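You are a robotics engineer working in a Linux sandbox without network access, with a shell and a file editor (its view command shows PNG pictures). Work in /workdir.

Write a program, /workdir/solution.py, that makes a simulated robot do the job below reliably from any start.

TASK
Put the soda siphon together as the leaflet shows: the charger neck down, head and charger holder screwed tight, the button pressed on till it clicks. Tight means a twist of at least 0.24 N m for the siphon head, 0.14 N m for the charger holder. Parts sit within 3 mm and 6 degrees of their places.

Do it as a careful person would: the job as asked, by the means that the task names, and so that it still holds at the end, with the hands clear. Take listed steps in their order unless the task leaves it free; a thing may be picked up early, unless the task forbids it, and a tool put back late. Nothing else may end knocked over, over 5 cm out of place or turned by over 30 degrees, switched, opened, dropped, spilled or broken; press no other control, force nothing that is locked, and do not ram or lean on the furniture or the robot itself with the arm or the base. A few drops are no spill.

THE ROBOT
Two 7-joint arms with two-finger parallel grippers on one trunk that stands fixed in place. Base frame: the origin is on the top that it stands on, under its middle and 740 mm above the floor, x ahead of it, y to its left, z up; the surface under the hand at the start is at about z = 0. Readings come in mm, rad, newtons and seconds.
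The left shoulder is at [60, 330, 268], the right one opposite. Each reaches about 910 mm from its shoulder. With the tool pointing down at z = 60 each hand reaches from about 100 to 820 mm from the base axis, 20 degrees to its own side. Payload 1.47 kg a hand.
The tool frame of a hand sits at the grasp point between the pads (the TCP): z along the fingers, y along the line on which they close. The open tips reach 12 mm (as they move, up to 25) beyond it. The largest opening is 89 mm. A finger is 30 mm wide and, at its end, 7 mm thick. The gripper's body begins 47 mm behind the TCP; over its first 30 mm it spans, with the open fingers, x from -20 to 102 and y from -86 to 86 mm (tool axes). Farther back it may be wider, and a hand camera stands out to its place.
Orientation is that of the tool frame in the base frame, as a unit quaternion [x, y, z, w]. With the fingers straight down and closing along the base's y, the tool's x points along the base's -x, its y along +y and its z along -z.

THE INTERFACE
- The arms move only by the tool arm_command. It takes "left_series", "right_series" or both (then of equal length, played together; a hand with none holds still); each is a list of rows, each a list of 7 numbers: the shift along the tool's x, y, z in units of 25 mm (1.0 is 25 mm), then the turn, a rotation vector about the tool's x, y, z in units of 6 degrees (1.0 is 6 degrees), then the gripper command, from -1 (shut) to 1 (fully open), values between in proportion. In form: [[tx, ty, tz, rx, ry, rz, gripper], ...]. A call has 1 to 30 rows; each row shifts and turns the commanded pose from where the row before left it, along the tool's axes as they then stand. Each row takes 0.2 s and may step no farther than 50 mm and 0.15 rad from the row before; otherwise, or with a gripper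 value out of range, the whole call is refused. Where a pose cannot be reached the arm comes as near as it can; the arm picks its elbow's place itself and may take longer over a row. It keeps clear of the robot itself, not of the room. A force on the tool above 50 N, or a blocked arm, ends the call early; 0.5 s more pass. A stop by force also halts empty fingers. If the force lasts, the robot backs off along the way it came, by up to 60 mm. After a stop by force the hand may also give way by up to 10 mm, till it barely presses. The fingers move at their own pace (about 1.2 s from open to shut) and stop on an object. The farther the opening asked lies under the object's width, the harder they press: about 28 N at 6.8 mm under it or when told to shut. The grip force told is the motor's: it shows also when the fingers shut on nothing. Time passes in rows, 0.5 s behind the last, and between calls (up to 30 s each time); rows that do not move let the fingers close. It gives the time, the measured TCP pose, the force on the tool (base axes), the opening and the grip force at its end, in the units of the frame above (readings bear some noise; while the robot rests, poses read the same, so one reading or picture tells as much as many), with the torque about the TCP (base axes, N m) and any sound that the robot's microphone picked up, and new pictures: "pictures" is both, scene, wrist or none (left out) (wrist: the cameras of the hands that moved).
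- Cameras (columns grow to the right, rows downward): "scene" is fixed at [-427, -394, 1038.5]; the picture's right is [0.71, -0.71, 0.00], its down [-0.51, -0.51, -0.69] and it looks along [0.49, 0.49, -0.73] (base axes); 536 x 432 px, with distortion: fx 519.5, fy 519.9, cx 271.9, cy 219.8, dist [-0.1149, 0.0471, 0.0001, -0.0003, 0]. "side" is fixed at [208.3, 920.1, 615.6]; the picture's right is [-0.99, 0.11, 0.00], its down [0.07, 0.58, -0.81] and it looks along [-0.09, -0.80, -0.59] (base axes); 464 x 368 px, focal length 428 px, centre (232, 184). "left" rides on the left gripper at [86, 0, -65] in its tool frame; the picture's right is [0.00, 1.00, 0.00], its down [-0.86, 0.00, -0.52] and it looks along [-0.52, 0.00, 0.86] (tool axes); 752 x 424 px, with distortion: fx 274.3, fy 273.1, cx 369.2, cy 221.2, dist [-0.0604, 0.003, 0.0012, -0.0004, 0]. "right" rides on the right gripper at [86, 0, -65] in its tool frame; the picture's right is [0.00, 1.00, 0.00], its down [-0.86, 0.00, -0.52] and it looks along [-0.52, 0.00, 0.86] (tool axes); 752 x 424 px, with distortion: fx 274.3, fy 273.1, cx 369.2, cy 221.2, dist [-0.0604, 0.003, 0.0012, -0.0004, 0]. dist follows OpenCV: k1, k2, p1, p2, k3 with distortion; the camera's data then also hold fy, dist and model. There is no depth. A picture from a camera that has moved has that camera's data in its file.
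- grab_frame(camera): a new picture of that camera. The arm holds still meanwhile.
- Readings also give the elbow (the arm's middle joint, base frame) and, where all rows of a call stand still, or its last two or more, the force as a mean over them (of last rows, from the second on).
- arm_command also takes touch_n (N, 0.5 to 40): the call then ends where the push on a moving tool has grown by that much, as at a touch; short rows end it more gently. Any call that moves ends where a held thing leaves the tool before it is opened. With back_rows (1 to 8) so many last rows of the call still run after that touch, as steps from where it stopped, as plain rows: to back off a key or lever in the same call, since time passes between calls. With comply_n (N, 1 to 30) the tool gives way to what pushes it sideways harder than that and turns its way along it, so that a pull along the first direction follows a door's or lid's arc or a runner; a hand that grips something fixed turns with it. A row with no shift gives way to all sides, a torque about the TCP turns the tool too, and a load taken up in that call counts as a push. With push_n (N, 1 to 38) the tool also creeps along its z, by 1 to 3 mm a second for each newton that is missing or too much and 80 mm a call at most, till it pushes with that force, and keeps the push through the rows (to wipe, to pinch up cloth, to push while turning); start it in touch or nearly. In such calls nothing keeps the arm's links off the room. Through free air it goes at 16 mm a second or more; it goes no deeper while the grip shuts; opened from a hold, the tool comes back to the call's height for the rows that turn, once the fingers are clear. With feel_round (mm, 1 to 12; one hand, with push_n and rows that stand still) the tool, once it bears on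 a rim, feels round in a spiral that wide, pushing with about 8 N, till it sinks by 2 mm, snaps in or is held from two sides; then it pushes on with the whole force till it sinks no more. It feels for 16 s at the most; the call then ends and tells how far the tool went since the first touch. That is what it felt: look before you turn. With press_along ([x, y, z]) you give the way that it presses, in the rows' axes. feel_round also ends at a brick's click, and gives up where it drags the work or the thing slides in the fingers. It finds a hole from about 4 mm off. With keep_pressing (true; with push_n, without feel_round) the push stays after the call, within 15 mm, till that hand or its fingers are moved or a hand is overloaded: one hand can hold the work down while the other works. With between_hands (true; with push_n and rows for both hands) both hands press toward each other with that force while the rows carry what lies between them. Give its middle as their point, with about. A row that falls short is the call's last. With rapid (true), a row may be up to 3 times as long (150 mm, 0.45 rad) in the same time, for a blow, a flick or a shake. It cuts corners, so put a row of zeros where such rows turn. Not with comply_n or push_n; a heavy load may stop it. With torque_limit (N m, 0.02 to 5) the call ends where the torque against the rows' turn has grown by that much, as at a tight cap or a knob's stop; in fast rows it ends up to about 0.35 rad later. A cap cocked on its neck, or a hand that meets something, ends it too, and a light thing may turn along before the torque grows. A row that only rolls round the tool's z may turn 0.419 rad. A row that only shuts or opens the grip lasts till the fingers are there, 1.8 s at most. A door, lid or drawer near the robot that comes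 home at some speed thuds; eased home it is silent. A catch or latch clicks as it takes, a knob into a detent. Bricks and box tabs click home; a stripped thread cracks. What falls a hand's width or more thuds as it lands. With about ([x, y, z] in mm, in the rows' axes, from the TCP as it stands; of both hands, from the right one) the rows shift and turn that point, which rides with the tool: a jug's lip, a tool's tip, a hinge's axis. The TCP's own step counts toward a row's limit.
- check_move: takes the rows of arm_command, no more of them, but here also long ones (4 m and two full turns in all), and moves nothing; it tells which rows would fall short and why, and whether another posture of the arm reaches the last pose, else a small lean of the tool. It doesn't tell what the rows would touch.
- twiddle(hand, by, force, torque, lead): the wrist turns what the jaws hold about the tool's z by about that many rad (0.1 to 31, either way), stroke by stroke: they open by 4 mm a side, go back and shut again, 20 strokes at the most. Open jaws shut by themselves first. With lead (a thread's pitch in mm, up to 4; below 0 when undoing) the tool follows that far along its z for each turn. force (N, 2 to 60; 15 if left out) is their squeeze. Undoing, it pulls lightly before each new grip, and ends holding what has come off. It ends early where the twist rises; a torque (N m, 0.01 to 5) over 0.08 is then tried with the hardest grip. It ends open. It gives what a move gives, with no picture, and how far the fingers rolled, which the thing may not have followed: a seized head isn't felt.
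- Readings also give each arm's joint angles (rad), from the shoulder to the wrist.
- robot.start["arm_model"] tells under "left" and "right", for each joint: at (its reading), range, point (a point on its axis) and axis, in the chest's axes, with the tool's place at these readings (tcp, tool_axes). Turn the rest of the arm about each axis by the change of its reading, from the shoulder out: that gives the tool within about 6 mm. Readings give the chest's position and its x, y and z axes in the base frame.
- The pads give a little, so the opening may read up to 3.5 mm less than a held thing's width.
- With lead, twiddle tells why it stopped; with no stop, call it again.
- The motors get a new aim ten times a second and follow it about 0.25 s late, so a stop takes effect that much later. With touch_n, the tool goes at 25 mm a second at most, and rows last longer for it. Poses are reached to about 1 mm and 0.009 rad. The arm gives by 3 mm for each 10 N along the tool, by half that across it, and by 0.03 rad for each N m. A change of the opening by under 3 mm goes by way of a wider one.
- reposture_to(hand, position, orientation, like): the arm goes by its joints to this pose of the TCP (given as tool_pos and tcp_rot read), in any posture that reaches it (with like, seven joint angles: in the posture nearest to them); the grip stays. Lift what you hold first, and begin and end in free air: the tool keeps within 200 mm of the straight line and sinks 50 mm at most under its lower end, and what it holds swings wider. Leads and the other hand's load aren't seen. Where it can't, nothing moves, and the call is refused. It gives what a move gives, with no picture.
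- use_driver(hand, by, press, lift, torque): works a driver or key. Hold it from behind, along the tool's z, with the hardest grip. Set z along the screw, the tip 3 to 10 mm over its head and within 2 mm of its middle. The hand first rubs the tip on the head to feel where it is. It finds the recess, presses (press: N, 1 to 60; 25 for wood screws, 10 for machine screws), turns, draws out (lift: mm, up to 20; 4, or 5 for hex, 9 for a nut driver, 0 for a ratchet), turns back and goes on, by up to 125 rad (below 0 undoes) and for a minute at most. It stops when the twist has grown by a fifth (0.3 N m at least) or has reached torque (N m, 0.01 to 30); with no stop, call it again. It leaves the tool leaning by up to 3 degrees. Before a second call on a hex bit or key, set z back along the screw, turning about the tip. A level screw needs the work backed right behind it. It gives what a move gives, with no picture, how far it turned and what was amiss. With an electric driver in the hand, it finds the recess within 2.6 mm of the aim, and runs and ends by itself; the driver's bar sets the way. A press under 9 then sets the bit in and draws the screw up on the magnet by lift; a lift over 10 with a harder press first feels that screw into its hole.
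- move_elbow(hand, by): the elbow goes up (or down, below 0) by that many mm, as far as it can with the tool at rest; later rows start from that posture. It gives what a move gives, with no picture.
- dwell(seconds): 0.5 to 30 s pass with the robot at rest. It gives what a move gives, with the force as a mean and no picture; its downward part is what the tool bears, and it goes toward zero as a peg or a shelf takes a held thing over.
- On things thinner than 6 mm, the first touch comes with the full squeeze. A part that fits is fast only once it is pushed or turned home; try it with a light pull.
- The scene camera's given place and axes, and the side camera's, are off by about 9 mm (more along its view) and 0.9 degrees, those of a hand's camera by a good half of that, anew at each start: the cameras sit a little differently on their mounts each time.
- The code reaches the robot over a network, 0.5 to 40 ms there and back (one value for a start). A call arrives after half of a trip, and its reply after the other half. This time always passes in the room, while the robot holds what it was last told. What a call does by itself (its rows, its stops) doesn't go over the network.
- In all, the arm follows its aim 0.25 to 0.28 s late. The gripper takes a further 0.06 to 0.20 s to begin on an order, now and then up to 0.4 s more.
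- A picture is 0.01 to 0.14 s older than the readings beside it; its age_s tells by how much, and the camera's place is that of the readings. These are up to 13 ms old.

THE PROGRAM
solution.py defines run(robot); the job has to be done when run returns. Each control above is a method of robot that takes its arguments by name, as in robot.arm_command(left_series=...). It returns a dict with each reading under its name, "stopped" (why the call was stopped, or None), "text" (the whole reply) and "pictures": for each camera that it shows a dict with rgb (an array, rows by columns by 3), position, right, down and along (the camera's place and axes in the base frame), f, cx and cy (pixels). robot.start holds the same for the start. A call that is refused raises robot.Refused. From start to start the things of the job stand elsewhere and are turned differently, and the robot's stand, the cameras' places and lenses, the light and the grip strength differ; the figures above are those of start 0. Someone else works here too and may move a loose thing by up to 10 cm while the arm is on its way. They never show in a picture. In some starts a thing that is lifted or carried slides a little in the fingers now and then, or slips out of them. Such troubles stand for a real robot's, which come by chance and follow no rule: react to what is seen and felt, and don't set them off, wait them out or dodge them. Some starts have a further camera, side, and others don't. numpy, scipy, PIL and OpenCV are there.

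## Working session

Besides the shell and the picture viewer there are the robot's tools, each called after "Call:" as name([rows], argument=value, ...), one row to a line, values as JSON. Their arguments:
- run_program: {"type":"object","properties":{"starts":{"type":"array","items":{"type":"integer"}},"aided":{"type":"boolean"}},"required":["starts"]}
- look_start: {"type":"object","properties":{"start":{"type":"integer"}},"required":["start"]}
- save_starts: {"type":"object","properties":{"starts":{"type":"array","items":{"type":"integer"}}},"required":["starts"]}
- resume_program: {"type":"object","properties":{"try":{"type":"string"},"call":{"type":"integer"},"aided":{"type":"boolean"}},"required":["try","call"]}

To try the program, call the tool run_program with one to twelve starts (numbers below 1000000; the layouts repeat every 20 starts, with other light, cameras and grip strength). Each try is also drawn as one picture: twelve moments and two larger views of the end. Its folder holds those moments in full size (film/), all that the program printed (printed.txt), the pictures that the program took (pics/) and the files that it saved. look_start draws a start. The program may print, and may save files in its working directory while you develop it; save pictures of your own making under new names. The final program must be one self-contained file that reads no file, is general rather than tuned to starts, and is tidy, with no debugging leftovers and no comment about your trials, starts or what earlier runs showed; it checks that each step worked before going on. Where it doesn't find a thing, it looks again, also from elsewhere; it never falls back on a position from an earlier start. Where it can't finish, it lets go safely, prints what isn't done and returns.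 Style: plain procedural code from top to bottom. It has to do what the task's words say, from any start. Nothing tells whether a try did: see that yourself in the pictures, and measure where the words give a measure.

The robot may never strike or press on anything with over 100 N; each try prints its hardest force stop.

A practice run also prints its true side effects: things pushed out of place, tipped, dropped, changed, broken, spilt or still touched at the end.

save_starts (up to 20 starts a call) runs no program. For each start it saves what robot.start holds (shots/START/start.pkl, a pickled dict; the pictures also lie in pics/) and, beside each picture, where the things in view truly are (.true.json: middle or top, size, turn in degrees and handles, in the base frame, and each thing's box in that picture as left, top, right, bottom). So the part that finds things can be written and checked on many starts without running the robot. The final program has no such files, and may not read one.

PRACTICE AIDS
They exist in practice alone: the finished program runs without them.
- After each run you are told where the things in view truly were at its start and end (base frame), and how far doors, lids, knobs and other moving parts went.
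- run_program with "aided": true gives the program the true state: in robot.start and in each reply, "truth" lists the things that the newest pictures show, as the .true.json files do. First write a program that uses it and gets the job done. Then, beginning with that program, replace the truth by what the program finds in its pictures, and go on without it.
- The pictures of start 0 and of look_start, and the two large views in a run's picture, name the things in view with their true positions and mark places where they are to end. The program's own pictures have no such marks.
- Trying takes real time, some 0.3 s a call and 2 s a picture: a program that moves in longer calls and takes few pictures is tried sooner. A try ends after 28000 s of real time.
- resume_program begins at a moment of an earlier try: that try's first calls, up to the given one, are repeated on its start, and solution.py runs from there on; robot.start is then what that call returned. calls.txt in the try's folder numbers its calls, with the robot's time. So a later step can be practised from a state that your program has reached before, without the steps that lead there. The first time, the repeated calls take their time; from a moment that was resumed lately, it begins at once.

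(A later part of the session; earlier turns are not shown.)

```bash
cd /workdir; cat dev/p1_arm.py dev/p2_camera.py
```

```text
"""Assemble the soda siphon: level tube, riser tube, gasket, head, button, charger, charger holder.

Units are mm, rad and newtons, in the base frame unless a name says otherwise.
"""
import math

import cv2
import numpy as np
from scipy import ndimage
from scipy.optimize import least_squares
from scipy.sparse.csgraph import dijkstra
from scipy.spatial import cKDTree
from scipy.spatial.transform import Rotation

HANDS = ('left', 'right')
UP = np.array([0.0, 0.0, 1.0])

state = {}   # the robot, its newest readings, what each hand holds, the hand cameras' mounts
world = {}   # name of a loose thing -> its pose, as last seen or set down
stack = {}   # name of a part that sits on the bottle -> its pose in the bottle's frame


class Trouble(Exception):
    """A step did not work, but may be tried again."""


class Stuck(Exception):
    """The job cannot go on."""


# ---------------------------------------------------------------- small geometry

def yaw_of(rot):
    return math.atan2(rot[1, 0], rot[0, 0])


def tilt_of(rot):
    return math.acos(np.clip(rot[2, 2], -1, 1))


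def unit(v):
    return v / np.linalg.norm(v, axis=-1, keepdims=True)


def turn_by(vector):
    return Rotation.from_rotvec(vector).as_matrix()


def turn_of(rot):
    return Rotation.from_matrix(rot).as_rotvec()


def heading(angle):
    return np.array([math.cos(angle), math.sin(angle), 0.0])


def tool_down(yaw, lean=0.0):
    """The tool pointing down, its camera looking toward yaw, its fingers leaning toward yaw."""
    return turn_by(UP * yaw) @ turn_by([0.0, -lean, 0.0]) @ np.diag([-1.0, 1.0, -1.0])


def standing(x, y, z=0.0, yaw=0.0):
    """The pose of an upright thing: the middle of its foot, and its axes."""
    return np.array([x, y, z], float), turn_by(UP * yaw)


def compose(outer, inner):
    return outer[0] + outer[1] @ inner[0], outer[1] @ inner[1]


def invert(pose):
    return -pose[1].T @ pose[0], pose[1].T


def shifted(pose, by):
    return pose[0] + np.asarray(by, float), pose[1]


# ---------------------------------------------------------------- kinematics

JOINT_POINTS = np.array([[0, 0, 0], [0, 0, 0], [0, 0, 293], [52.5, 0, 293],
                         [-25, 0, 635.5], [-25, 0, 635.5], [-101, 0, 732.5]])
TCP_AT_ZERO = np.array([-101, 0, 882.3])
TOOL_AT_ZERO = np.diag([-1.0, -1.0, 1.0])
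JOINT_LOW = np.array([-3.054, -2.024, -3.054, -0.052, -3.054, -1.658, -3.054])
JOINT_HIGH = np.array([3.054, 2.059, 3.054, 3.159, 3.054, 3.106, 3.054])
MIRROR = {'left': -1.0, 'right': 1.0}
WIDEST = 88.7


def shoulder(hand):
    return np.array([60.0, -330.0 * MIRROR[hand], 268.0])


def link_frames(hand, joints):
    """Turn and shift of each link from its place at zero angles, for many postures at once."""
    count = len(joints)
    rot, shift = np.tile(np.eye(3), (count, 1, 1)), np.tile(shoulder(hand), (count, 1))
    rots, shifts = [], []
    for i in range(7):
        angle = joints[:, i] * (MIRROR[hand] if i % 2 == 0 else 1.0)
        a, b = (0, 1) if i % 2 == 0 else (2, 0)
        turn = np.tile(np.eye(3), (count, 1, 1))
        turn[:, a, a] = turn[:, b, b] = np.cos(angle)
        turn[:, b, a], turn[:, a, b] = np.sin(angle), -np.sin(angle)
        pivot = shift + rot @ JOINT_POINTS[i]
        rot = rot @ turn
        shift = pivot - rot @ JOINT_POINTS[i]
        rots.append(rot)
        shifts.append(shift)
    return np.stack(rots, 1), np.stack(shifts, 1)


def tool_poses(hand, joints):
    rots, shifts = link_frames(hand, joints)
    return shifts[:, 6] + rots[:, 6] @ TCP_AT_ZERO, rots[:, 6] @ TOOL_AT_ZERO


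def solve_joints(hand, places, rots, seeds, rounds=22):
    """Postures near the seeds that reach the poses, and which of them do."""
    joints = np.array(seeds, float)
    for _ in range(rounds):
        link_rots, shifts = link_frames(hand, joints)
        tcp = shifts[:, 6] + link_rots[:, 6] @ TCP_AT_ZERO
        left_over = rots @ (link_rots[:, 6] @ TOOL_AT_ZERO).transpose(0, 2, 1)
        miss = np.hstack([(places - tcp) / 300, turn_of(left_over)])
        axes = np.stack([link_rots[:, i, :, 1] if i % 2 else link_rots[:, i, :, 2] * MIRROR[hand]
                         for i in range(7)], 1)
        pivots = shifts + np.einsum('nijk,ik->nij', link_rots, JOINT_POINTS)
        slope = np.concatenate([np.cross(axes, tcp[:, None] - pivots) / 300, axes], 2)
        normal = slope.transpose(0, 2, 1) @ slope + 1e-3 * np.eye(6)
        step = (slope @ np.linalg.solve(normal, miss[..., None]))[..., 0]
        step /= np.maximum(1, np.abs(step).max(1, keepdims=True) / 0.4)
        joints = np.clip(joints + step, JOINT_LOW + 0.04, JOINT_HIGH - 0.04)
    return joints, np.linalg.norm(miss, axis=1) < 3e-3


def seed_joints(hand, places, rots, swing):
    """Elbow-up postures that face the poses, the elbow swung aside by an angle."""
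    wrists = places - 220 * rots[:, :, 2] - shoulder(hand)
    joints = np.tile([0.0, -0.3, 0.0, 2.1, 0.0, 1.3, 0.0], (len(places), 1))
    joints[:, 0] = MIRROR[hand] * np.arctan2(wrists[:, 1], wrists[:, 0]) + swing
    joints[:, 2] = -swing
    rest = tool_poses(hand, joints)[1].transpose(0, 2, 1) @ rots
    joints[:, 6] = MIRROR[hand] * np.arctan2(rest[:, 1, 0] - rest[:, 0, 1], rest[:, 0, 0] + rest[:, 1, 1])
    return np.clip(joints, JOINT_LOW + 0.04, JOINT_HIGH - 0.04)


# ---------------------------------------------------------------- the robot's and the things' bulk

# link, x, y, z, radius: the right arm at zero angles; the left one is its mirror image
ARM_BALLS = np.array([
    [0, 0, 0, -60, 50], [0, 0, 0, 0, 54], [0, 0, 40, 0, 52],
    [1, 0, 85, 0, 52], [1, 0, 85, 60, 52], [1, 0, 70, 115, 50], [1, 0, 15, 130, 50],
    [2, 0, 0, 190, 50], [2, 25, 0, 245, 50], [2, 52, 0, 293, 52],
    [3, 52, -50, 293, 50], [3, 52, -95, 293, 48], [3, 10, -100, 350, 45], [3, -25, -90, 405, 48],
    [3, -25, -20, 415, 50], [3, -25, 0, 465, 48],
    [4, -25, 0, 510, 46], [4, -25, -50, 555, 36], [4, -25, -80, 600, 38], [4, -25, -65, 636, 44],
    [5, -25, -5, 636, 48], [5, -65, 0, 630, 48], [5, -101, 0, 615, 46], [5, -98, 0, 670, 46]])

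# foot, axis, height, radius: the mast between the arms, and the arms' bases
FIXED_CYLINDERS = [
    ([0, 0, 0], UP, 85, 50), ([-85, 0, 82], UP, 38, 38), ([-25, 0, 82], UP, 32, 40), ([42, 0, 82], UP, 32, 44),
    ([0, 0, 105], unit(np.array([-160.0, 0, 595])), 620, 24), ([-160, 0, 700], UP, 200, 26),
    ([-110, 0, 800], UP, 180, 95)]
for side in (330, -330):
    FIXED_CYLINDERS += [([60, side, 0], UP, 215, 49), ([60, side, 0], UP, 14, 66), ([-8, side, 0], UP, 65, 30)]
FIXED_BALLS = np.array([[*(np.array(foot) + axis * z), radius * 1.08] for foot, axis, height, radius in FIXED_CYLINDERS if height > 60
                        for z in np.linspace(min(0.7 * radius, height / 2), height - 0.4 * radius, 2 + int(2 * height / radius))])

# foot, height, radius of the upright cylinders that enclose each part
BULK = {
    'bottle': [((0, 0, 0), 122, 30), ((0, 0, 122), 18, 19)],
    'level tube': [((0, 0, 0), 41, 16)],
    'riser tube': [((0, 0, 0), 120, 6), ((0, 0, 120), 16, 13)],
    'gasket': [((0, 0, 0), 8, 15.5)],
    'head': [((0, 0, 0), 48, 25.5), ((0, 0, 48), 22, 13.5), ((41, 0, 25), 21, 11), ((41, 0, 46), 9, 5), ((61, 0, 26), 13, 8), ((74, 0, 13), 22, 9)],
    'button': [((0, 0, 0), 15, 9.5)],
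    'charger': [((0, 0, 0), 64, 9)],
    'holder': [((0, 0, 0), 72, 18)],
    'rack': [((0, 0, 0), 75, 10)],
}
TABLE_SIZE = (850.0, 1300.0)
RACK_SIZE = (220.0, 70.0, 40.0)
LEAFLET_SIZE = (420.0, 193.0, 265.0)


def tip_reach(width):
    """How far the finger tips reach beyond the TCP at an opening; they swing on an arc."""
    return math.sqrt(55.0 ** 2 - (35.5 - (WIDEST - width) / 2) ** 2) - 30.0


def hand_balls(width):
    """x, y, z, radius in the tool frame, from the wrist to the finger tips."""
    half, tip = width / 2, tip_reach(width)
    balls = [[0, 0, -175, 43], [0, 0, -140, 43], [0, 46, -165, 14], [0, -46, -165, 14], [-40, 0, -100, 29],
             [96, 0, -80, 25], [62, 0, -108, 12], [0, 0, -70, 24]]
    for s in (-1, 1):
        balls += [[0, s * 18, -108, 35], [0, s * 29, -70, 25], [0, s * (43 + 0.37 * width), -40 - 0.31 * width, 13],
                  [0, s * (32 + 0.42 * width), -31 - 0.25 * width, 14], [0, s * (half + 12), tip - 46, 15]]
        balls += [[x, s * (half + 6.5), tip - back, 6.5] for x in (-8.5, 0, 8.5) for back in (32, 23, 14)]
        balls += [[x, s * (half + 3.5), tip - 3.5, 3.5] for x in (-11.5, -4, 4, 11.5)]
    return np.array(balls, float)


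def load_balls(name, grip):
    """Balls round a held part; grip is its pose in the tool frame."""
    balls = []
    for foot, height, radius in BULK[name]:
        inset = min(height / 2, 0.7 * radius)
        for z in np.linspace(inset, height - inset, 1 + int(height / max(radius, 8))):
            balls.append([*(grip[0] + grip[1] @ (np.array(foot) + UP * z)), radius])
    return np.array(balls)


def robot_balls(hand, joints, in_tool):
    rots, shifts = link_frames(hand, joints)
    links = ARM_BALLS[:, 0].astype(int)
    arm = np.einsum('nkij,kj->nki', rots[:, links], ARM_BALLS[:, 1:4] * [1, MIRROR[hand], 1]) + shifts[:, links]
    on_last_link = in_tool[:, :3] @ TOOL_AT_ZERO.T + TCP_AT_ZERO
    tool = on_last_link @ rots[:, 6].transpose(0, 2, 1) + shifts[:, 6, None]
    return np.concatenate([arm, tool], 1), np.concatenate([ARM_BALLS[:, 4], in_tool[:, 3]])


def cylinder_distance(points, foot, axis, height, radius):
    offset = points - np.asarray(foot, float)
    along = offset @ axis
    out = np.sqrt(np.maximum(np.einsum('...i,...i', offset, offset) - along ** 2, 0)) - radius
    over = np.abs(along - height / 2) - height / 2
    return np.hypot(np.maximum(out, 0), np.maximum(over, 0)) + np.minimum(np.maximum(out, over), 0)


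def box_distance(local, size):
    out = np.abs(local - UP * size[2] / 2) - np.array(size) / 2
    return np.linalg.norm(np.maximum(out, 0), axis=-1) + np.minimum(out.max(-1), 0)


def pieces_of(name, pose):
    """A thing and, for the bottle, the parts that sit on it by now, each with its pose."""
    return [(name, pose)] + [(part, compose(pose, place)) for part, place in stack.items() if name == 'bottle']


def thing_distance(points, name, pose):
    local = (points - pose[0]) @ pose[1]
    if name == 'leaflet':
        _, depth, height = LEAFLET_SIZE
        before_face = (local[..., 2] * depth - (local[..., 1] + depth / 2) * height) / math.hypot(depth, height)
        return np.maximum(box_distance(local, LEAFLET_SIZE), before_face) - 8
    distance = np.min([cylinder_distance(points, place + rot @ foot, rot[:, 2], height, radius)
                       for piece, (place, rot) in pieces_of(name, pose) for foot, height, radius in BULK[piece]], 0)
    return np.minimum(distance, box_distance(local, RACK_SIZE) - 2) if name == 'rack' else distance


def room_distance(points, skip=()):
    """Distance of points from the things on the table and from the robot's fixed parts."""
    distance = np.min([cylinder_distance(points, *cylinder) for cylinder in FIXED_CYLINDERS], 0)
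    for name, pose in world.items():
        if name not in skip:
            distance = np.minimum(distance, thing_distance(points, name, pose))
    return distance


def wall_distance(points):
    """The wall runs along the table's far edge."""
    centre, axes = state['table']
    return TABLE_SIZE[0] / 2 - 10 - (points - centre) @ axes[:, 0]


def on_table(points, margin):
    centre, axes = state['table']
    return (np.abs((points - centre) @ axes)[..., :2] < np.array(TABLE_SIZE) / 2 - margin).all(-1)


def ball_gaps(centres, radii, other_centres, other_radii):
    squares = (np.einsum('nki,nki->nk', centres, centres)[:, :, None] - 2 * centres @ other_centres.transpose(0, 2, 1)
               + np.einsum('nki,nki->nk', other_centres, other_centres)[:, None])
    return (np.sqrt(np.maximum(squares, 0)) - radii[:, None] - other_radii).min((1, 2))


def clearance(hand, joints, width, load=None, near=(), table=True, beside=None):
    """The least gap that each posture leaves to the room, the other arm and the arm itself.

    The things named in near may be all but touched. Without table, so may the table, by fingers and load.
    Beside is the other arm's posture, if not its present one."""
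    if len(joints) > 200:
        return np.concatenate([clearance(hand, joints[i:i + 200], width, load, near, table, beside)
                               for i in range(0, len(joints), 200)])
    in_tool = hand_balls(width) if load is None else np.vstack([hand_balls(width), load_balls(*load)])
    centres, radii = robot_balls(hand, joints, in_tool)
    wrist, flange = 16, len(ARM_BALLS)
    gap = (room_distance(centres[:, 7:], near) - radii[7:]).min(1)
    for name in near:
        close = (thing_distance(centres[:, 7:], name, world[name]) - radii[7:]).min(1)
        gap = np.minimum(gap, np.where(close > -2, close + 18, close))
    heights = centres[:, 7:, 2] - radii[7:] - state['keep above']
    gap = np.minimum(gap, heights[:, :None if table else flange + 1].min(1))
    gap = np.minimum(gap, (wall_distance(centres) - radii).min(1))
    gap = np.minimum(gap, np.hypot(*(centres[:, 20, :2] - shoulder(hand)[:2]).T) - 40)
    gap = np.minimum(gap, ball_gaps(centres[:, wrist:], radii[wrist:], centres[:, :7], radii[:7]) - 4)
    gap = np.minimum(gap, ball_gaps(centres[:, flange + 4:], radii[flange + 4:], centres[:, 7:17], radii[7:17]))
    other = other_hand(hand)
    others, other_radii = robot_balls(other, (joints_of(other) if beside is None else beside)[None], hand_balls(WIDEST))
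    return np.minimum(gap, ball_gaps(centres, radii, others, other_radii) - 6)


# ---------------------------------------------------------------- readings and plain moves

def other_hand(hand):
    return 'right' if hand == 'left' else 'left'


def joints_of(hand):
    return np.array(state['now'][hand + '_joint angles'], float)


def tool_of(hand):
    now = state['now']
    return np.array(now[hand + '_tool_pos'], float), Rotation.from_quat(now[hand + '_tcp_rot']).as_matrix()


def opening_of(hand):
    return state['now'][hand + '_opening']


def grip_value(width):
    return float(np.clip(2 * width / WIDEST - 1, -1, 1))


def rows_to(hand, goal, stride, twist=0.12, start=None):
    """Rows that lead the tool straight to a pose, from where it stands or from another start."""
    place, rot = start or tool_of(hand)
    way, turn = goal[0] - place, turn_of(rot.T @ goal[1])
    count = max(1, math.ceil(np.linalg.norm(way) / stride), math.ceil(np.linalg.norm(turn) / twist))
    rows = []
    for _ in range(count):
        step = np.concatenate([rot.T @ way / count / 25, np.degrees(turn) / count / 6])
        rows.append([*map(float, step), grip_value(state['width'][hand])])
        rot = rot @ turn_by(turn / count)
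    return rows


def in_reach(hand, path):
    """Whether the robot itself says that it can follow a path from where the tool stands."""
    rows = [row for start, goal in zip([None] + path[1:], path[1:]) for row in rows_to(hand, goal, 25.0, 0.5, start)]
< truncated lines 345-450 >
....7, 0.4], axis=2)
    costs = 0.4 + costs + 0.25 * costs ** 2
    costs[0, 1], passed = np.inf, set()
    for _ in range(150):
        before = dijkstra(costs, indices=0, return_predecessors=True)[1]
        if before[1] < 0:
            break
        path = [1]
        while path[0] != 0:
            path.insert(0, before[path[0]])
        for a, b in zip(path, path[1:]):
            if (a, b) not in passed and not leg_clear(nodes[a], nodes[b]):
                costs[a, b] = costs[b, a] = np.inf
                costs[:, b] *= 1.1 if b != 1 else 1.0
                costs[a, :] *= 1.1 if a != 0 else 1.0
                break
            passed.add((a, b))
        else:
            return list(nodes[path[1:]])
    return None


def travel(hand, goal):
    """Go by the joints to a posture; returns whether the arm got there."""
    route = find_route(hand, goal, opening_of(hand), state['load'][hand])
    if route is None:
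        log('no route', hand, goal)  #DEV
        return False
    last = joints_of(hand)
    for corner in route:
        state['trail'][hand].append(last)
        legs = 1 + int(max(np.abs(corner - last)[:6].max() / 1.0, abs(corner[6] - last[6]) / 2.6))
        for joints in np.linspace(last, corner, legs + 1)[1:]:
            places, rots = tool_poses(hand, joints[None])
            try:
                reply = state['robot'].reposture_to(
                    hand=hand, position=places[0].tolist(),
                    orientation=Rotation.from_matrix(rots[0]).as_quat().tolist(), like=joints.tolist())
            except state['robot'].Refused as refusal:
                log('refused', hand, places[0], joints, refusal)  #DEV
                return False
            if take_reply(hand, reply):
                return False
            log_posture(hand, joints)  #DEV
        last = corner
    return True


def park_postures(hand):
    """Drawn-up postures that keep off the wall, those turned farthest to the arm's own side first."""
    roll = float(np.clip(joints_of(hand)[6], -2.0, 2.0))
    postures = np.array([[bearing, *fold, roll] for bearing in np.arange(-1.1, 1.0, 0.25) for fold in FOLDS])
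    centres, radii = robot_balls(hand, postures * [1, 1, 1, 1, 1, 1, 0], np.array([[0, 0, -80, 125.0]]))
    return postures[(wall_distance(centres) - radii).min(1) > 25]


def park(hand, postures=None):
    for goal in park_postures(hand)[:6] if postures is None else postures:
        if np.abs(joints_of(hand) - goal)[:6].max() < 0.05 or travel(hand, goal):
            return True
    return False


def rate_paths(hand, paths, width, load, near, beside):
    """Rate paths, each a list of tool poses joined by straight moves. The load counts at a path's start only.

    Returns (rating, index, postures), best first, for those that are in reach and clear."""
    swings = (0.0, -0.9, 0.9)
    places = np.array([[pose[0] for pose in path] for path in paths] * len(swings))
    rots = np.array([[pose[1] for pose in path] for path in paths] * len(swings))
    postures = np.zeros((*places.shape[:2], 7))
    postures[:, -1] = seed_joints(hand, places[:, -1], rots[:, -1], np.repeat(swings, len(paths)))
    gap = np.full(len(places), 30.0)
    alive = np.flatnonzero(np.linalg.norm(places[:, -1] - shoulder(hand), axis=1) < 950)
    for k in reversed(range(places.shape[1])):
        if not len(alive):
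            return []
        last = k == places.shape[1] - 1
        seeds = postures[alive, k if last else k + 1]
        postures[alive, k], reached = solve_joints(hand, places[alive, k], rots[alive, k], seeds, 22 if last else 6)
        alive = alive[reached]
        if len(alive):
            gaps = clearance(hand, postures[alive, k], width, None if k else load, near if k else (), False, beside)
            gap[alive] = np.minimum(gap[alive], gaps)
            alive = alive[gap[alive] > 2]
    margin = np.minimum(postures - JOINT_LOW, JOINT_HIGH - postures).min((1, 2))
    stretched, cramped = np.maximum(0.7 - postures[:, :, 3].min(1), 0), postures[:, :, 3].max(1) > 2.94
    rating = (np.minimum(gap, 22) + 40 * np.minimum(margin, 0.35) - 30 * stretched - 6 * cramped
              - 2.5 * np.abs(postures[:, -1, 2]) - 2.5 * np.abs(postures[:, -1, 4]))
    return [(rating[i], i % len(paths), postures[i]) for i in alive[np.argsort(-rating[alive])]]


def waiting_posture(hand, choice):
    """Where an arm may wait: from 0, far to its own side, to 1, far to the other."""
    postures = park_postures(hand)
    return postures[round(choice * (len(postures) - 1))]


def best_way(hand, paths, width, near, beside, load=None):
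    """The best path for a hand while the other arm has the posture beside, leaving out those tried in vain; or None."""
    for rating, i, postures in rate_paths(hand, paths, width, load, near, beside) if paths else ():
        if not any(hand == other and np.abs((postures[0] - tried) * [1, 1, 1, 1, 1, 1, 0.15]).max() < 0.25
                   for other, tried in state['tried']):
            return {'rating': rating, 'hand': hand, 'path': paths[i], 'postures': postures, 'width': width, 'beside': beside}
    return None


def best_of(ways):
    return max(filter(None, ways), key=lambda way: way['rating'], default=None)


def set_out(plan, *arguments):
    """Plan a way and bring its hand to the start of it; plan anew where the arms cannot get there."""
    for _ in range(8):
        way = plan(*arguments)
        if way is None:
            break
        hand, other = way['hand'], other_hand(way['hand'])
        log(plan.__name__, *[a for a in arguments[:1] if isinstance(a, str)], hand, 'rating %.0f' % way['rating'], way['postures'][0], 'tool z', way['path'][-1][1][:, 2])  #DEV
        state['tried'].append((hand, way['postures'][0]))
        if state['load'][hand] is None:
            set_fingers(hand, way['width'])
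        if way['beside'] is None or park(other, [way['beside']]) or (park(hand) and park(other, [way['beside']])):
            if travel(hand, way['postures'][0]) and in_reach(hand, way['path']):
                return way
    state['tried'].clear()
    raise Trouble('the arms found no way there')


# ---------------------------------------------------------------- cameras

def make_view(name, picture):
    """A picture with its camera's data. The true place of a camera is its told one times its mount."""
    told = (np.array(picture['position'], float),
            Rotation.from_matrix(np.array([picture['right'], picture['down'], picture['along']]).T).as_matrix())
    lens = np.array([[picture['f'], 0, picture['cx']], [0, picture.get('fy', picture['f']), picture['cy']], [0, 0, 1]])
    view = {'name': name, 'rgb': np.asarray(picture['rgb'], np.uint8), 'told': told, 'lens': lens,
            'dist': np.array(picture.get('dist', np.zeros(5)), float), 'size': np.shape(picture['rgb'])[:2],
            'joints': {hand: joints_of(hand) for hand in HANDS}, 'openings': {hand: opening_of(hand) for hand in HANDS}}
    if name in HANDS:
        view['tool'], view['held'] = tool_of(name), state['load'][name]
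        state.setdefault(name + ' view', view)
    return view


def planned_view(hand, joints, tool):
    """What the hand's camera would be from another posture."""
    known = state[hand + ' view']
    view = {key: known[key] for key in ('name', 'lens', 'dist', 'size')}
    view.update(tool=tool, told=compose(tool, compose(invert(known['tool']), known['told'])),
                joints={hand: joints, other_hand(hand): joints_of(other_hand(hand))},
                openings={hand: opening_of(hand) for hand in HANDS})
    return view


def take_view(name):
    reply = state['robot'].grab_frame(camera=name)
    view = make_view(name, reply['pictures'][name])
    keep_view(view, reply)  #DEV
    return view


def camera_of(view):
    mount = state['mount'].get(view['name'])
    return view['told'] if mount is None else compose(view['told'], mount)


def project(view, points):
    """Pixels of points, and which of them lie in the picture."""
    place, rot = camera_of(view)
    local = (points - place) @ rot
    depth = np.maximum(local[..., 2], 1e-3)
    x, y = np.clip(local[..., 0] / depth, -3, 3), np.clip(local[..., 1] / depth, -3, 3)
    k1, k2, p1, p2, k3 = view['dist']
    r2 = x * x + y * y
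    swell = 1 + r2 * (k1 + r2 * (k2 + r2 * k3))
    lens = view['lens']
    u = lens[0, 0] * (x * swell + 2 * p1 * x * y + p2 * (r2 + 2 * x * x)) + lens[0, 2]
    v = lens[1, 1] * (y * swell + p1 * (r2 + 2 * y * y) + 2 * p2 * x * y) + lens[1, 2]
    rows, columns = view['size']
    inside = (local[..., 2] > 5) & (r2 < 3.5) & (u > 1) & (u < columns - 2) & (v > 1) & (v < rows - 2)
    return np.stack([u, v], -1), inside


def lens_rays(view, pixels):
    """Directions of pixels in the camera's own axes."""
    flat = cv2.undistortPointsIter(np.array(pixels, float).reshape(-1, 1, 2), view['lens'], view['dist'], None, None,
                                   (cv2.TERM_CRITERIA_COUNT, 20, 0)).reshape(-1, 2)
    return unit(np.column_stack([flat, np.ones(len(flat))]))


def on_level(view, pixels, height):
    """Where the pixels' rays meet a level plane."""
    place, rot = camera_of(view)
    rays = lens_rays(view, pixels) @ rot.T
    return place + rays * ((height - place[2]) / np.minimum(rays[:, 2], -1e-3))[:, None]


def sample(image, pixels):
    """Values of an image between its pixels."""
    flat = pixels.reshape(-1, 2).astype(np.float32)
    grid = np.pad(flat, ((0, -len(flat) % 1024), (0, 0))).reshape(-1, 1024, 2)
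    values = cv2.remap(image, grid, None, cv2.INTER_LINEAR, borderMode=cv2.BORDER_REPLICATE)
    return values.reshape(-1, *image.shape[2:])[:len(flat)].reshape(*pixels.shape[:-1], *image.shape[2:])


def robot_depth(view, rays, fingers=True):
    """How far rays from a camera go till they meet the robot, with or without the fingers of the camera's own hand."""
    if 'balls' not in view:
        view['balls'] = [FIXED_BALLS]
        for hand in HANDS:
            centres, radii = robot_balls(hand, view['joints'][hand][None], hand_balls(view['openings'][hand]))
            view['balls'].append(np.column_stack([centres[0], radii])[:16 if hand == view['name'] else None])
    balls = np.vstack(view['balls'])
    if fingers and view['name'] in HANDS:
        own = hand_balls(view['openings'][view['name']])[8:]
        own = own[own[:, 2] > -65] + [0, 0, 0, 2.0 if view['name'] in state['mount'] else 6.0]
        balls = np.vstack([balls, np.column_stack([view['tool'][0] + own[:, :3] @ view['tool'][1].T, own[:, 3]])])
    offsets = (balls[:, :3] - camera_of(view)[0]).astype(np.float32)
    grazing = np.sqrt(np.maximum((offsets ** 2).sum(1) - balls[:, 3] ** 2, 1)).astype(np.float32)
    along = rays.astype(np.float32) @ offsets.T
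    return np.where(along > grazing, along, np.float32(1e4)).min(-1)


def depth_map(view, solids=()):
    """How far each pixel sees before the robot, or one of these solids, is in the way."""
    rows, columns = view['size']
    place, rot = camera_of(view)
    grid = np.mgrid[1:rows:4, 1:columns:4][::-1].transpose(1, 2, 0)
    rays = lens_rays(view, grid.reshape(-1, 2)) @ rot.T
    depth = np.min([robot_depth(view, rays)] + [cast_on(solid, place, rays)[0] for solid in solids], 0)
    return cv2.resize(depth.reshape(grid.shape[:2]).astype(np.float32), (columns, rows), interpolation=cv2.INTER_NEAREST)


# ---------------------------------------------------------------- finding how the hand cameras really sit

def features_of(view):
    if 'features' not in view:
        grey = cv2.cvtColor(view['rgb'], cv2.COLOR_RGB2GRAY)
        finder = cv2.SIFT_create(1500, contrastThreshold=0.02, enable_precise_upscale=True)
        spots, marks = finder.detectAndCompute(grey, (depth_map(view) > 2000).astype(np.uint8))
        if len(spots) < 2:
            view['features'] = np.zeros((0, 3)), None
        else:
            view['features'] = lens_rays(view, [spot.pt for spot in spots]), np.sqrt(marks / marks.sum(1, keepdims=True))
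    return view['features']


def matched_rays(views):
    """Pairs of rays to the same spot: for each, the indices of both views and both rays."""
    pairs = []
    for i, first in enumerate(views):
        for j, second in enumerate(views[:i]):
            (rays_a, marks_a), (rays_b, marks_b) = features_of(first), features_of(second)
            if marks_a is None or marks_b is None or np.linalg.norm(first['told'][0] - second['told'][0]) < 40:
                continue
            unlike = np.sqrt(np.maximum(2 - 2 * marks_a @ marks_b.T, 0))
            best, ranked = unlike.argmin(1), np.partition(unlike, 1, axis=1)
            good = (ranked[:, 0] < 0.8 * ranked[:, 1]) & (unlike.argmin(0)[best] == np.arange(len(best)))
            pairs += [[i, j, *rays_a[k], *rays_b[best[k]]] for k in np.flatnonzero(good)]
    return np.array(pairs).reshape(-1, 8)


def meet_rays(views, pairs):
    """Where paired rays come nearest, by how many pixels they miss, and whether they cross well."""
    cameras = [camera_of(view) for view in views]
    places, rots = np.array([c[0] for c in cameras]), np.array([c[1] for c in cameras])
    i, j = pairs[:, 0].astype(int), pairs[:, 1].astype(int)
    a, b = np.einsum('nij,nj->ni', rots[i], pairs[:, 2:5]), np.einsum('nij,nj->ni', rots[j], pairs[:, 5:8])
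    base, normal = places[j] - places[i], np.cross(a, b)
    sine = np.linalg.norm(normal, axis=1) + 1e-9
    far_a = (np.cross(base, b) * normal).sum(1) / sine ** 2
    far_b = (np.cross(base, a) * normal).sum(1) / sine ** 2
    miss = 274 * (base * normal).sum(1) / sine / np.hypot(far_a, far_b)
    sound = (np.minimum(far_a, far_b) > 60) & (np.maximum(far_a, far_b) < 2000) & (sine > 0.06)
    return (places[i] + a * far_a[:, None] + places[j] + b * far_b[:, None]) / 2, miss, sound


def calibrate(views):
    """Fit both hand cameras' mounts so that rays to the same spots meet. Returns those spots."""
    pairs = matched_rays(views)
    doubt = np.tile([6.0] * 3 + [0.012] * 3, 2)

    def misses(values, chosen):
        for hand, six in zip(HANDS, (values * doubt).reshape(2, 6)):
            state['mount'][hand] = six[:3], turn_by(six[3:])
        return np.concatenate([meet_rays(views, chosen)[1], 0.3 * values])

    values = np.zeros(12)
    for gate, scale in ((20, 4.0), (6, 1.0), (2, 0.4), (1.2, 0.3)):
        misses(values, pairs)
        _, miss, sound = meet_rays(views, pairs)
        chosen = pairs[sound & (np.abs(miss) < gate)]
        fit = least_squares(misses, values, args=(chosen,), loss='cauchy', f_scale=scale)
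        values = fit.x
    misses(values, chosen)
    spread = 0.35 * np.sqrt(np.diag(np.linalg.inv(fit.jac.T @ fit.jac))) * doubt
    state['mount doubt'] = dict(zip(HANDS, spread.reshape(2, 6)[:, :3].max(1)))
    log('calibration', len(pairs), len(chosen), 'median miss', np.median(np.abs(fit.fun)), values * doubt * np.tile([1] * 3 + [57.3] * 3, 2), spread * np.tile([1] * 3 + [57.3] * 3, 2))  #DEV
    return meet_rays(views, chosen)[0]
```

```bash
cd /workdir; sed -n 340,455p dev/p1_arm.py; cat dev/p3_table.py dev/p4_shapes.py
```

```text
def in_reach(hand, path):
    """Whether the robot itself says that it can follow a path from where the tool stands."""
    rows = [row for start, goal in zip([None] + path[1:], path[1:]) for row in rows_to(hand, goal, 25.0, 0.5, start)]
    text = state['robot'].check_move(**{hand + '_series': rows[:30]})['text'] if rows else ''
    if 'fall short' in text: log('  check_move:', text[:200])  #DEV
    return 'fall short' not in text


def roll_rows(hand, angle, step):
    count = max(1, math.ceil(abs(angle) / step))
    return [[0.0] * 5 + [math.degrees(angle / count) / 6, grip_value(state['width'][hand])] for _ in range(count)]


def still_rows(hand, count):
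    return [[0.0] * 6 + [grip_value(state['width'][hand])] for _ in range(count)]


def take_reply(hand, reply):
    """Note a move's readings and sounds, and whether the hand still has its load. Returns why it was stopped."""
    state['now'] = reply
    state['heard'] += ' '.join(line for line in reply['text'].splitlines() if line.startswith('heard'))
    log_call(hand)  #DEV
    if state['load'][hand] and (opening_of(hand) < 4 or 'left the tool' in (reply['stopped'] or '')):
        name, grip = state['load'][hand]
        state['load'][hand], state['last seen'][name] = None, compose(tool_of(hand), grip)[0]
        raise Trouble(f'the {name} left the fingers')
    return reply['stopped']


def play(hand, rows, **options):
    """Run rows; returns why they were stopped, or None."""
    for first in range(0, len(rows), 30):
        stopped = take_reply(hand, state['robot'].arm_command(**{hand + '_series': rows[first:first + 30]}, **options))
        if stopped:
            return stopped
    return None


def slide(hand, goal, stride=20.0, within=4.0):
    """Move the tool straight through free air, and once or twice more if it ends too far from the goal."""
    for _ in range(3):
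        if play(hand, rows_to(hand, goal, stride) + still_rows(hand, int(within < 1))):
            raise Trouble(f'the {hand} hand was stopped on its way')
        off = np.linalg.norm(tool_of(hand)[0] - goal[0])
        if off < within or off > 12:
            break
    if off > 5:
        raise Trouble(f'the {hand} hand fell short')


def feel_toward(hand, goal, force, stride=4.0):
    """Move the tool straight to a pose, but only till it touches something. Returns whether it did."""
    touched = bool(play(hand, rows_to(hand, goal, stride), touch_n=force))
    if not touched and np.linalg.norm(tool_of(hand)[0] - goal[0]) > 5:
        raise Trouble(f'the {hand} hand fell short')
    return touched


def set_fingers(hand, width):
    if width != state['width'][hand]:
        state['width'][hand] = width
        play(hand, still_rows(hand, 1))


# ---------------------------------------------------------------- planned moves

# joints 2 to 6 of an arm that is drawn up, loosely and tightly
FOLDS = [(-0.45, 0.0, 1.95, 0.0, 1.65), (-0.9, 0.0, 2.2, 0.0, 1.8)]


def raised(hand, joints, fold):
    """A posture high over the table that faces the same way."""
    wrist = robot_balls(hand, joints[None], np.zeros((0, 4)))[0][0, 20] - shoulder(hand)
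    return np.array([MIRROR[hand] * math.atan2(wrist[1], wrist[0]), *fold, joints[6]])


def passing_postures(hand, start, goal, count):
    """Postures, by chance, that a route may pass: near its ends, and high up between them."""
    dice = state['dice']
    overs = np.array([[raised(hand, end, fold) for end in (start, goal)] for fold in FOLDS])
    ends = overs[0] + dice.uniform(-0.2, 1.2, (count, 1, 1)) * (overs[1] - overs[0])
    share = dice.uniform(-1, 2, (count, 1))
    postures = (ends[:, 0] + np.clip(share, 0, 1) * (ends[:, 1] - ends[:, 0])
                + np.maximum(-share, 0) * (start - ends[:, 0]) + np.maximum(share - 1, 0) * (goal - ends[:, 1]))
    postures += dice.normal(size=(count, 7)) * dice.uniform(0, 1, (count, 1)) * [0.4, 0.3, 0.4, 0.3, 0.3, 0.3, 0.9]
    return np.clip(np.vstack([*overs, postures]), JOINT_LOW + 0.1, JOINT_HIGH - 0.1)


def find_route(hand, goal, width, load):
    """Postures to pass on the way to a goal posture, or None."""
    ends = np.array([joints_of(hand), goal])
    end_places, end_gaps = tool_poses(hand, ends)[0], clearance(hand, ends, width, load)

    def clear(postures):
        """A route keeps 22 mm clear, but near its ends it need be no clearer than they are."""
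        far = np.linalg.norm(tool_poses(hand, postures)[0][:, None] - end_places, axis=2)
        return clearance(hand, postures, width, load) >= np.minimum((end_gaps - 1.5 + 0.12 * far).min(1), 22)

    def leg_clear(a, b):
        line = np.linspace(a, b, 2 + int(np.abs((b - a) * [1, 1, 1, 1, 0.7, 0.7, 0.35]).max() / 0.04))
        return clear(line[2::5]).all() and clear(line).all() if len(line) > 12 else clear(line).all()

    if end_gaps[1] < 1:
        return None
    if leg_clear(*ends):
        return [goal]
    passes = np.vstack([passing_postures(hand, *ends, 250), *state['trail'][hand][-16:]])
    nodes = np.vstack([ends, passes[clear(passes)]])
    costs = np.linalg.norm((nodes[:, None] - nodes) * [1, 1.3, 1, 1, 0.7, 0.7, 0.4], axis=2)
    costs = 0.4 + costs + 0.25 * costs ** 2
    costs[0, 1], passed = np.inf, set()
    for _ in range(150):
        before = dijkstra(costs, indices=0, return_predecessors=True)[1]
        if before[1] < 0:


# ---------------------------------------------------------------- the table and the wall behind it

def table_edgels(view):
    """Bits of edge where the table's yellow ends: their places on its level, outward directions and weights."""
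    logs = cv2.GaussianBlur(np.log(view['rgb'].astype(np.float32) + 12), (0, 0), 1.5)
    yellow = logs @ np.array([0.5, 0.5, -1.0], np.float32)
    slope = np.stack([cv2.Scharr(yellow, -1, 1, 0), cv2.Scharr(yellow, -1, 0, 1)], -1) / 32
    ridge = cv2.Canny(*[(slope[..., i] * 20000).astype(np.int16) for i in (0, 1)], 100, 200, L2gradient=True) > 0
    pixels = np.argwhere(ridge & (depth_map(view) > 3000))[:, ::-1].astype(float)
    strength = np.linalg.norm(sample(slope, pixels), axis=1)
    inward = unit(sample(cv2.GaussianBlur(slope, (0, 0), 1.5), pixels))
    inside = sample(logs, pixels + 4 * inward)
    red, yellow = inside[:, 0] - inside[:, 1], inside[:, 1] - inside[:, 2]
    like = (inside.mean(1) > 4.2) & (red > -0.07) & (red < 0.22) & (yellow > 0.08) & (yellow < 0.55)
    places = on_level(view, pixels, 0.0)
    along = on_level(view, pixels + inward @ [[0, -1], [1, 0]], 0.0) - places
    weights = like * np.minimum(strength / 0.02, 1) * np.minimum(np.linalg.norm(along, axis=1), 5)
    keep = (weights > 0) & (np.linalg.norm(places, axis=1) < 1350)
    return np.column_stack([places[:, :2], np.arctan2(along[:, 1], along[:, 0]) + math.pi / 2, weights])[keep]


def find_table(views):
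    """Fit the table's rectangle to its edges in the pictures; the wall runs along the far edge."""
    edgels = np.vstack([table_edgels(view) for view in views])
    spots = np.column_stack([edgels[:, :2], 100 * np.cos(edgels[:, 2]), 100 * np.sin(edgels[:, 2])])
    crowds = np.array([edgels[near, 3].sum() for near in cKDTree(spots).query_ball_point(spots, 30)])
    edgels[:, 3] /= np.maximum(crowds / 40, 1)
    state['edgels'] = edgels  #DEV
    bins = np.arange(-1400.0, 1401, 5)
    best = -np.inf
    for yaw in np.radians(np.arange(-65, 65.1, 0.5)):
        score, centre = 0.0, np.zeros(3)
        for angle, size in zip((yaw, yaw + math.pi / 2), TABLE_SIZE):
            agree = np.cos(edgels[:, 2] - angle)
            out = edgels[:, :2] @ heading(angle)[:2] - np.sign(agree) * size / 2
            votes = np.histogram(out, bins, weights=edgels[:, 3] * np.exp((np.abs(agree) - 1) / 0.01))[0]
            votes = ndimage.gaussian_filter1d(votes, 2.0) - ndimage.gaussian_filter1d(votes, 12.0)
            for stands_on_it in (shoulder('left'), shoulder('right'), 480 * heading(yaw)):
                votes[np.abs(bins[1:] - stands_on_it @ heading(angle)) > size / 2 - 20] = -np.inf
            score, centre = score + votes.max(), centre + heading(angle) * (bins[votes.argmax()] + 2.5)
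        if score > best:
            best, state['table'] = score, (centre, turn_by(UP * yaw))
    state['table score'] = best  #DEV


# ---------------------------------------------------------------- what the things look like

PAINTS = {'table': (185, 175, 135), 'red': (200, 60, 45), 'dark red': (95, 28, 18), 'yellow': (225, 185, 45),
          'gold': (150, 105, 25), 'teal': (35, 110, 95), 'dark teal': (8, 35, 32), 'black': (40, 40, 42),
          'wood': (180, 120, 65), 'white': (225, 225, 222), 'cream': (190, 185, 165), 'grey': (175, 175, 175),
          'hole': (85, 82, 75), 'bore': (50, 32, 8), 'chrome': (140, 138, 125)}
PAINT_NAMES = list(PAINTS)


def turned(*outline, foot=(0, 0, 0), axis=UP):
    """A turned solid. Its outline lists radius, height and the paint up to the next corner."""
    corners = np.array([corner[:2] for corner in outline], float)
    for i in range(1, len(corners)):
        if abs(corners[i, 1] - corners[i - 1, 1]) < 0.02:
            corners[i, 1] += 0.03
    axes = Rotation.align_vectors([axis], [UP])[0].as_matrix()
    return {'pose': (np.array(foot, float), axes), 'corners': corners,
            'paints': np.array([PAINT_NAMES.index(corner[2]) for corner in outline[:-1]])}


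def rod(start, end, radius, paint):
    way = np.subtract(end, start, dtype=float)
    length = np.linalg.norm(way)
    return turned((0, 0, paint), (radius, 0, paint), (radius, length, paint), (0, length), foot=start, axis=way / length)


def block(middle, size, paint, axes=np.eye(3)):
    return {'pose': (np.array(middle, float), axes), 'half': np.array(size) / 2, 'paint': PAINT_NAMES.index(paint)}


LEAFLET_SLOPE = math.atan2(LEAFLET_SIZE[2], LEAFLET_SIZE[1])
SHAPES = {
    'bottle': [turned((0, 0, 'black'), (29, 0, 'black'), (29.8, 2, 'black'), (29.8, 11.5, 'teal'), (29.7, 102, 'teal'),
                      (29.4, 104.5, 'teal'), (28, 111, 'teal'), (25, 115, 'teal'), (20, 122, 'teal'), (17, 126, 'teal'),
                      (17.7, 136, 'teal'), (16.3, 140, 'teal'), (13.5, 140, 'dark teal'), (13.5, 20, 'dark teal'), (0, 20))],
    'level tube': [turned((6.2, 0, 'white'), (10.3, 0, 'cream'), (12, 2, 'cream'), (12, 32, 'cream'), (16.6, 32, 'cream'),
                          (16.6, 41, 'white'), (8.7, 41, 'hole'), (8.7, 6, 'hole'), (6.2, 5, 'hole'), (6.2, 0))],
    'riser tube': [turned((2.3, 0, 'grey'), (4.3, 0, 'grey'), (4.3, 120, 'grey'), (13, 120, 'grey'), (13, 123, 'white'),
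                          (6, 123, 'white'), (6, 135, 'white'), (5.2, 136, 'white'), (2.3, 136, 'black'), (2.3, 0))],
    'gasket': [turned((6.5, 1.4, 'red'), (15.9, 0.8, 'red'), (15.9, 7.2, 'red'), (6.5, 6.6, 'dark red'), (6.5, 1.4))],
    'head': [turned((0, 22, 'black'), (18, 22, 'black'), (18, -0.5, 'black'), (25.3, -0.5, 'black'), (25.3, 38.5, 'black'),
                    (23.8, 44.6, 'black'), (22.5, 46, 'black'), (13.2, 46, 'chrome'), (13.2, 63, 'chrome'), (12.2, 70, 'chrome'),
                    (10.5, 70, 'hole'), (10.5, 58, 'hole'), (4, 46, 'black'), (0, 46)),
             rod((41, 0, 26), (41, 0, 45.3), 10, 'black'), block((30, 0, 35), (20, 14.8, 14), 'black'),
             rod((41, 0, 45.3), (41, 0, 53.5), 3.5, 'chrome'),
             rod((49, 0, 33), (68, 0, 31), 3.6, 'chrome'), rod((67, 0, 32), (77.2, 0, 16), 3.6, 'chrome')],
    'button': [turned((0, 13, 'bore'), (3.7, 1, 'yellow'), (9.4, 1, 'yellow'), (9.4, 13.6, 'yellow'),
                      (8.8, 14.4, 'yellow'), (0, 14.4))],
    'charger': [turned((0, 0, 'gold'), (3.9, 0, 'gold'), (3.9, 6, 'gold'), (5.2, 9.5, 'gold'), (8.7, 15, 'gold'), (8.7, 55.5, 'gold'),
                       (7.6, 59.6, 'gold'), (4.4, 63.3, 'gold'), (0, 64.3))],
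    'holder': [turned((0, 66, 'hole'), (13.5, 66, 'hole'), (13.5, 0, 'chrome'), (18, 0, 'chrome'), (18.2, 36.6, 'black'),
                      (18.2, 59.6, 'chrome'), (18, 65, 'chrome'), (16.1, 69.6, 'chrome'), (12.4, 72, 'chrome'), (0, 72))],
    'rack': [block((0, 0, 20), RACK_SIZE, 'wood'), rod((0, 0, 40), (0, 0, 75), 7.5, 'chrome')],
    'leaflet': [block((0, 0, LEAFLET_SIZE[2] / 2), (LEAFLET_SIZE[0], math.hypot(*LEAFLET_SIZE[1:]), 2), 'white',
                      turn_by([LEAFLET_SLOPE, 0, 0]))],
}
HEIGHT = {name: max(foot[2] + height for foot, height, _ in bulk) for name, bulk in BULK.items()} | {'leaflet': LEAFLET_SIZE[2]}
SPAN = {name: height / 2 + 15 for name, height in HEIGHT.items()} | {'bottle': 190, 'head': 85, 'rack': 120, 'leaflet': 270}


def solids_of(name, pose):
    return [dict(solid, pose=compose(place, solid['pose'])) for piece, place in pieces_of(name, pose) for solid in SHAPES[piece]]


def skin_of(name, pose):
    """Points all over the round body of a part, about 1.5 mm apart."""
    if name + ' skin' not in state:
        corners = SHAPES[name][0]['corners']
        rings = np.vstack([np.linspace(a, b, 1 + int(np.linalg.norm(b - a) / 1.5), endpoint=False) for a, b in zip(corners, corners[1:])])
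        state[name + ' skin'] = np.array([radius * heading(angle) + UP * height for radius, height in rings
                                          for angle in np.linspace(0, 2 * math.pi, 2 + int(4.2 * radius))[1:]])
    return pose[0] + state[name + ' skin'] @ pose[1].T


def hand_solids(view, but):
    """The fingers of a camera's own hand, and what they hold unless it is the thing named."""
    width = view['openings'][view['name']]
    pads = [block((0, side * (width / 2 + 6), tip_reach(width) - 28), (30, 12, 56), 'black') for side in (-1, 1)]
    held = solids_of(*view['held']) if view['held'] and view['held'][0] != but else []
    return [dict(solid, pose=compose(view['tool'], solid['pose'])) for solid in pads + held]


def cast_on(solid, origin, rays):
    """How far rays go till they meet a solid, and the paint and the normal there."""
    place, rot = solid['pose']
    start, ways = (origin - place) @ rot, rays @ rot
    if 'half' in solid:
        ways = np.where(np.abs(ways) < 1e-9, 1e-9, ways)
        enter, leave = [(side * np.sign(ways) * solid['half'] - start) / ways for side in (-1, 1)]
        far = np.where((enter.max(1) < leave.min(1)) & (enter.max(1) > 0), enter.max(1), np.inf)
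        return far, np.full(len(rays), solid['paint']), -np.sign(ways) * np.eye(3)[enter.argmax(1)] @ rot.T
    (radii, heights), (widening, rise) = solid['corners'][:-1].T, np.diff(solid['corners'], axis=0).T
    at_start, growth = radii + (start[2] - heights) * widening / rise, ways[:, 2:] * widening / rise
    a = (ways[:, :2] ** 2).sum(1, keepdims=True) - growth ** 2
    b = (ways[:, :2] @ start[:2])[:, None] - at_start * growth
    square = b * b - a * (start[:2] @ start[:2] - at_start ** 2)
    fars = (-b - np.sign(rise) * np.sqrt(np.maximum(square, 0))) / np.where(a == 0, 1e-12, a)
    share = (start[2] + fars * ways[:, 2:] - heights) / rise
    fars[(square < 0) | (share < 0) | (share > 1) | (fars < 0)] = np.inf
    piece, far = fars.argmin(1), fars.min(1)
    outward = unit((start + np.minimum(far, 1e4)[:, None] * ways) * [1, 1, 0] + 1e-9)
    return far, solid['paints'][piece], unit(outward * rise[piece, None] - UP * widening[piece, None]) @ rot.T


def cast(solids, origin, rays):
    """What rays meet first: one of the solids, or the table."""
    hits = [(-origin[2] / np.minimum(rays[:, 2], -1e-3), np.zeros(len(rays), int), np.tile(UP, (len(rays), 1)))]
    hits += [cast_on(solid, origin, rays) for solid in solids]
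    first = np.argmin([hit[0] for hit in hits], 0), np.arange(len(rays))
    return [np.array(values)[first] for values in zip(*hits)]


def edges_of(solid, origin, spacing):
    """Spots where a solid may show an edge to a camera, and the edge's direction at each."""
    place, rot = solid['pose']
    spots, directions, lines = [], [], []
    if 'half' in solid:
        for along, a, b in np.ndindex(3, 2, 2):
            lines.append([np.roll([end, 2 * a - 1, 2 * b - 1], along) * solid['half'] for end in (-1, 1)])
    else:
        eye, corners = (origin - place) @ rot, solid['corners']
        for radius, height in corners[corners[:, 0] > 0]:
            count = max(int(2 * math.pi * radius / spacing), 10)
            angles = (np.arange(count) + 0.5) * 2 * math.pi / count + math.atan2(eye[1], eye[0])
            ring = np.column_stack([np.cos(angles), np.sin(angles), np.zeros(count)])
            spots.append(radius * ring + UP * height)
            directions.append(np.cross(UP, ring))
        for (r0, z0), (r1, z1) in zip(corners, corners[1:]):
            cosine = (r0 + (eye[2] - z0) * (r1 - r0) / (z1 - z0)) / (math.hypot(*eye[:2]) + 1e-9)
            for side in (-1, 1) if z1 > z0 and abs(cosine) < 1 else ():
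                out = heading(math.atan2(eye[1], eye[0]) + side * math.acos(cosine))
                lines.append([r0 * out + UP * z0, r1 * out + UP * z1])
    for start, end in lines:
        count = round(np.linalg.norm(np.cross(end - start, unit(start - (origin - place) @ rot))) / spacing)
        spots.append(start + np.outer((np.arange(count) + 0.5) / max(count, 1), end - start))
        directions.append(np.tile(unit(end - start), (count, 1)))
    return np.vstack(spots) @ rot.T + place, np.vstack(directions) @ rot.T
```

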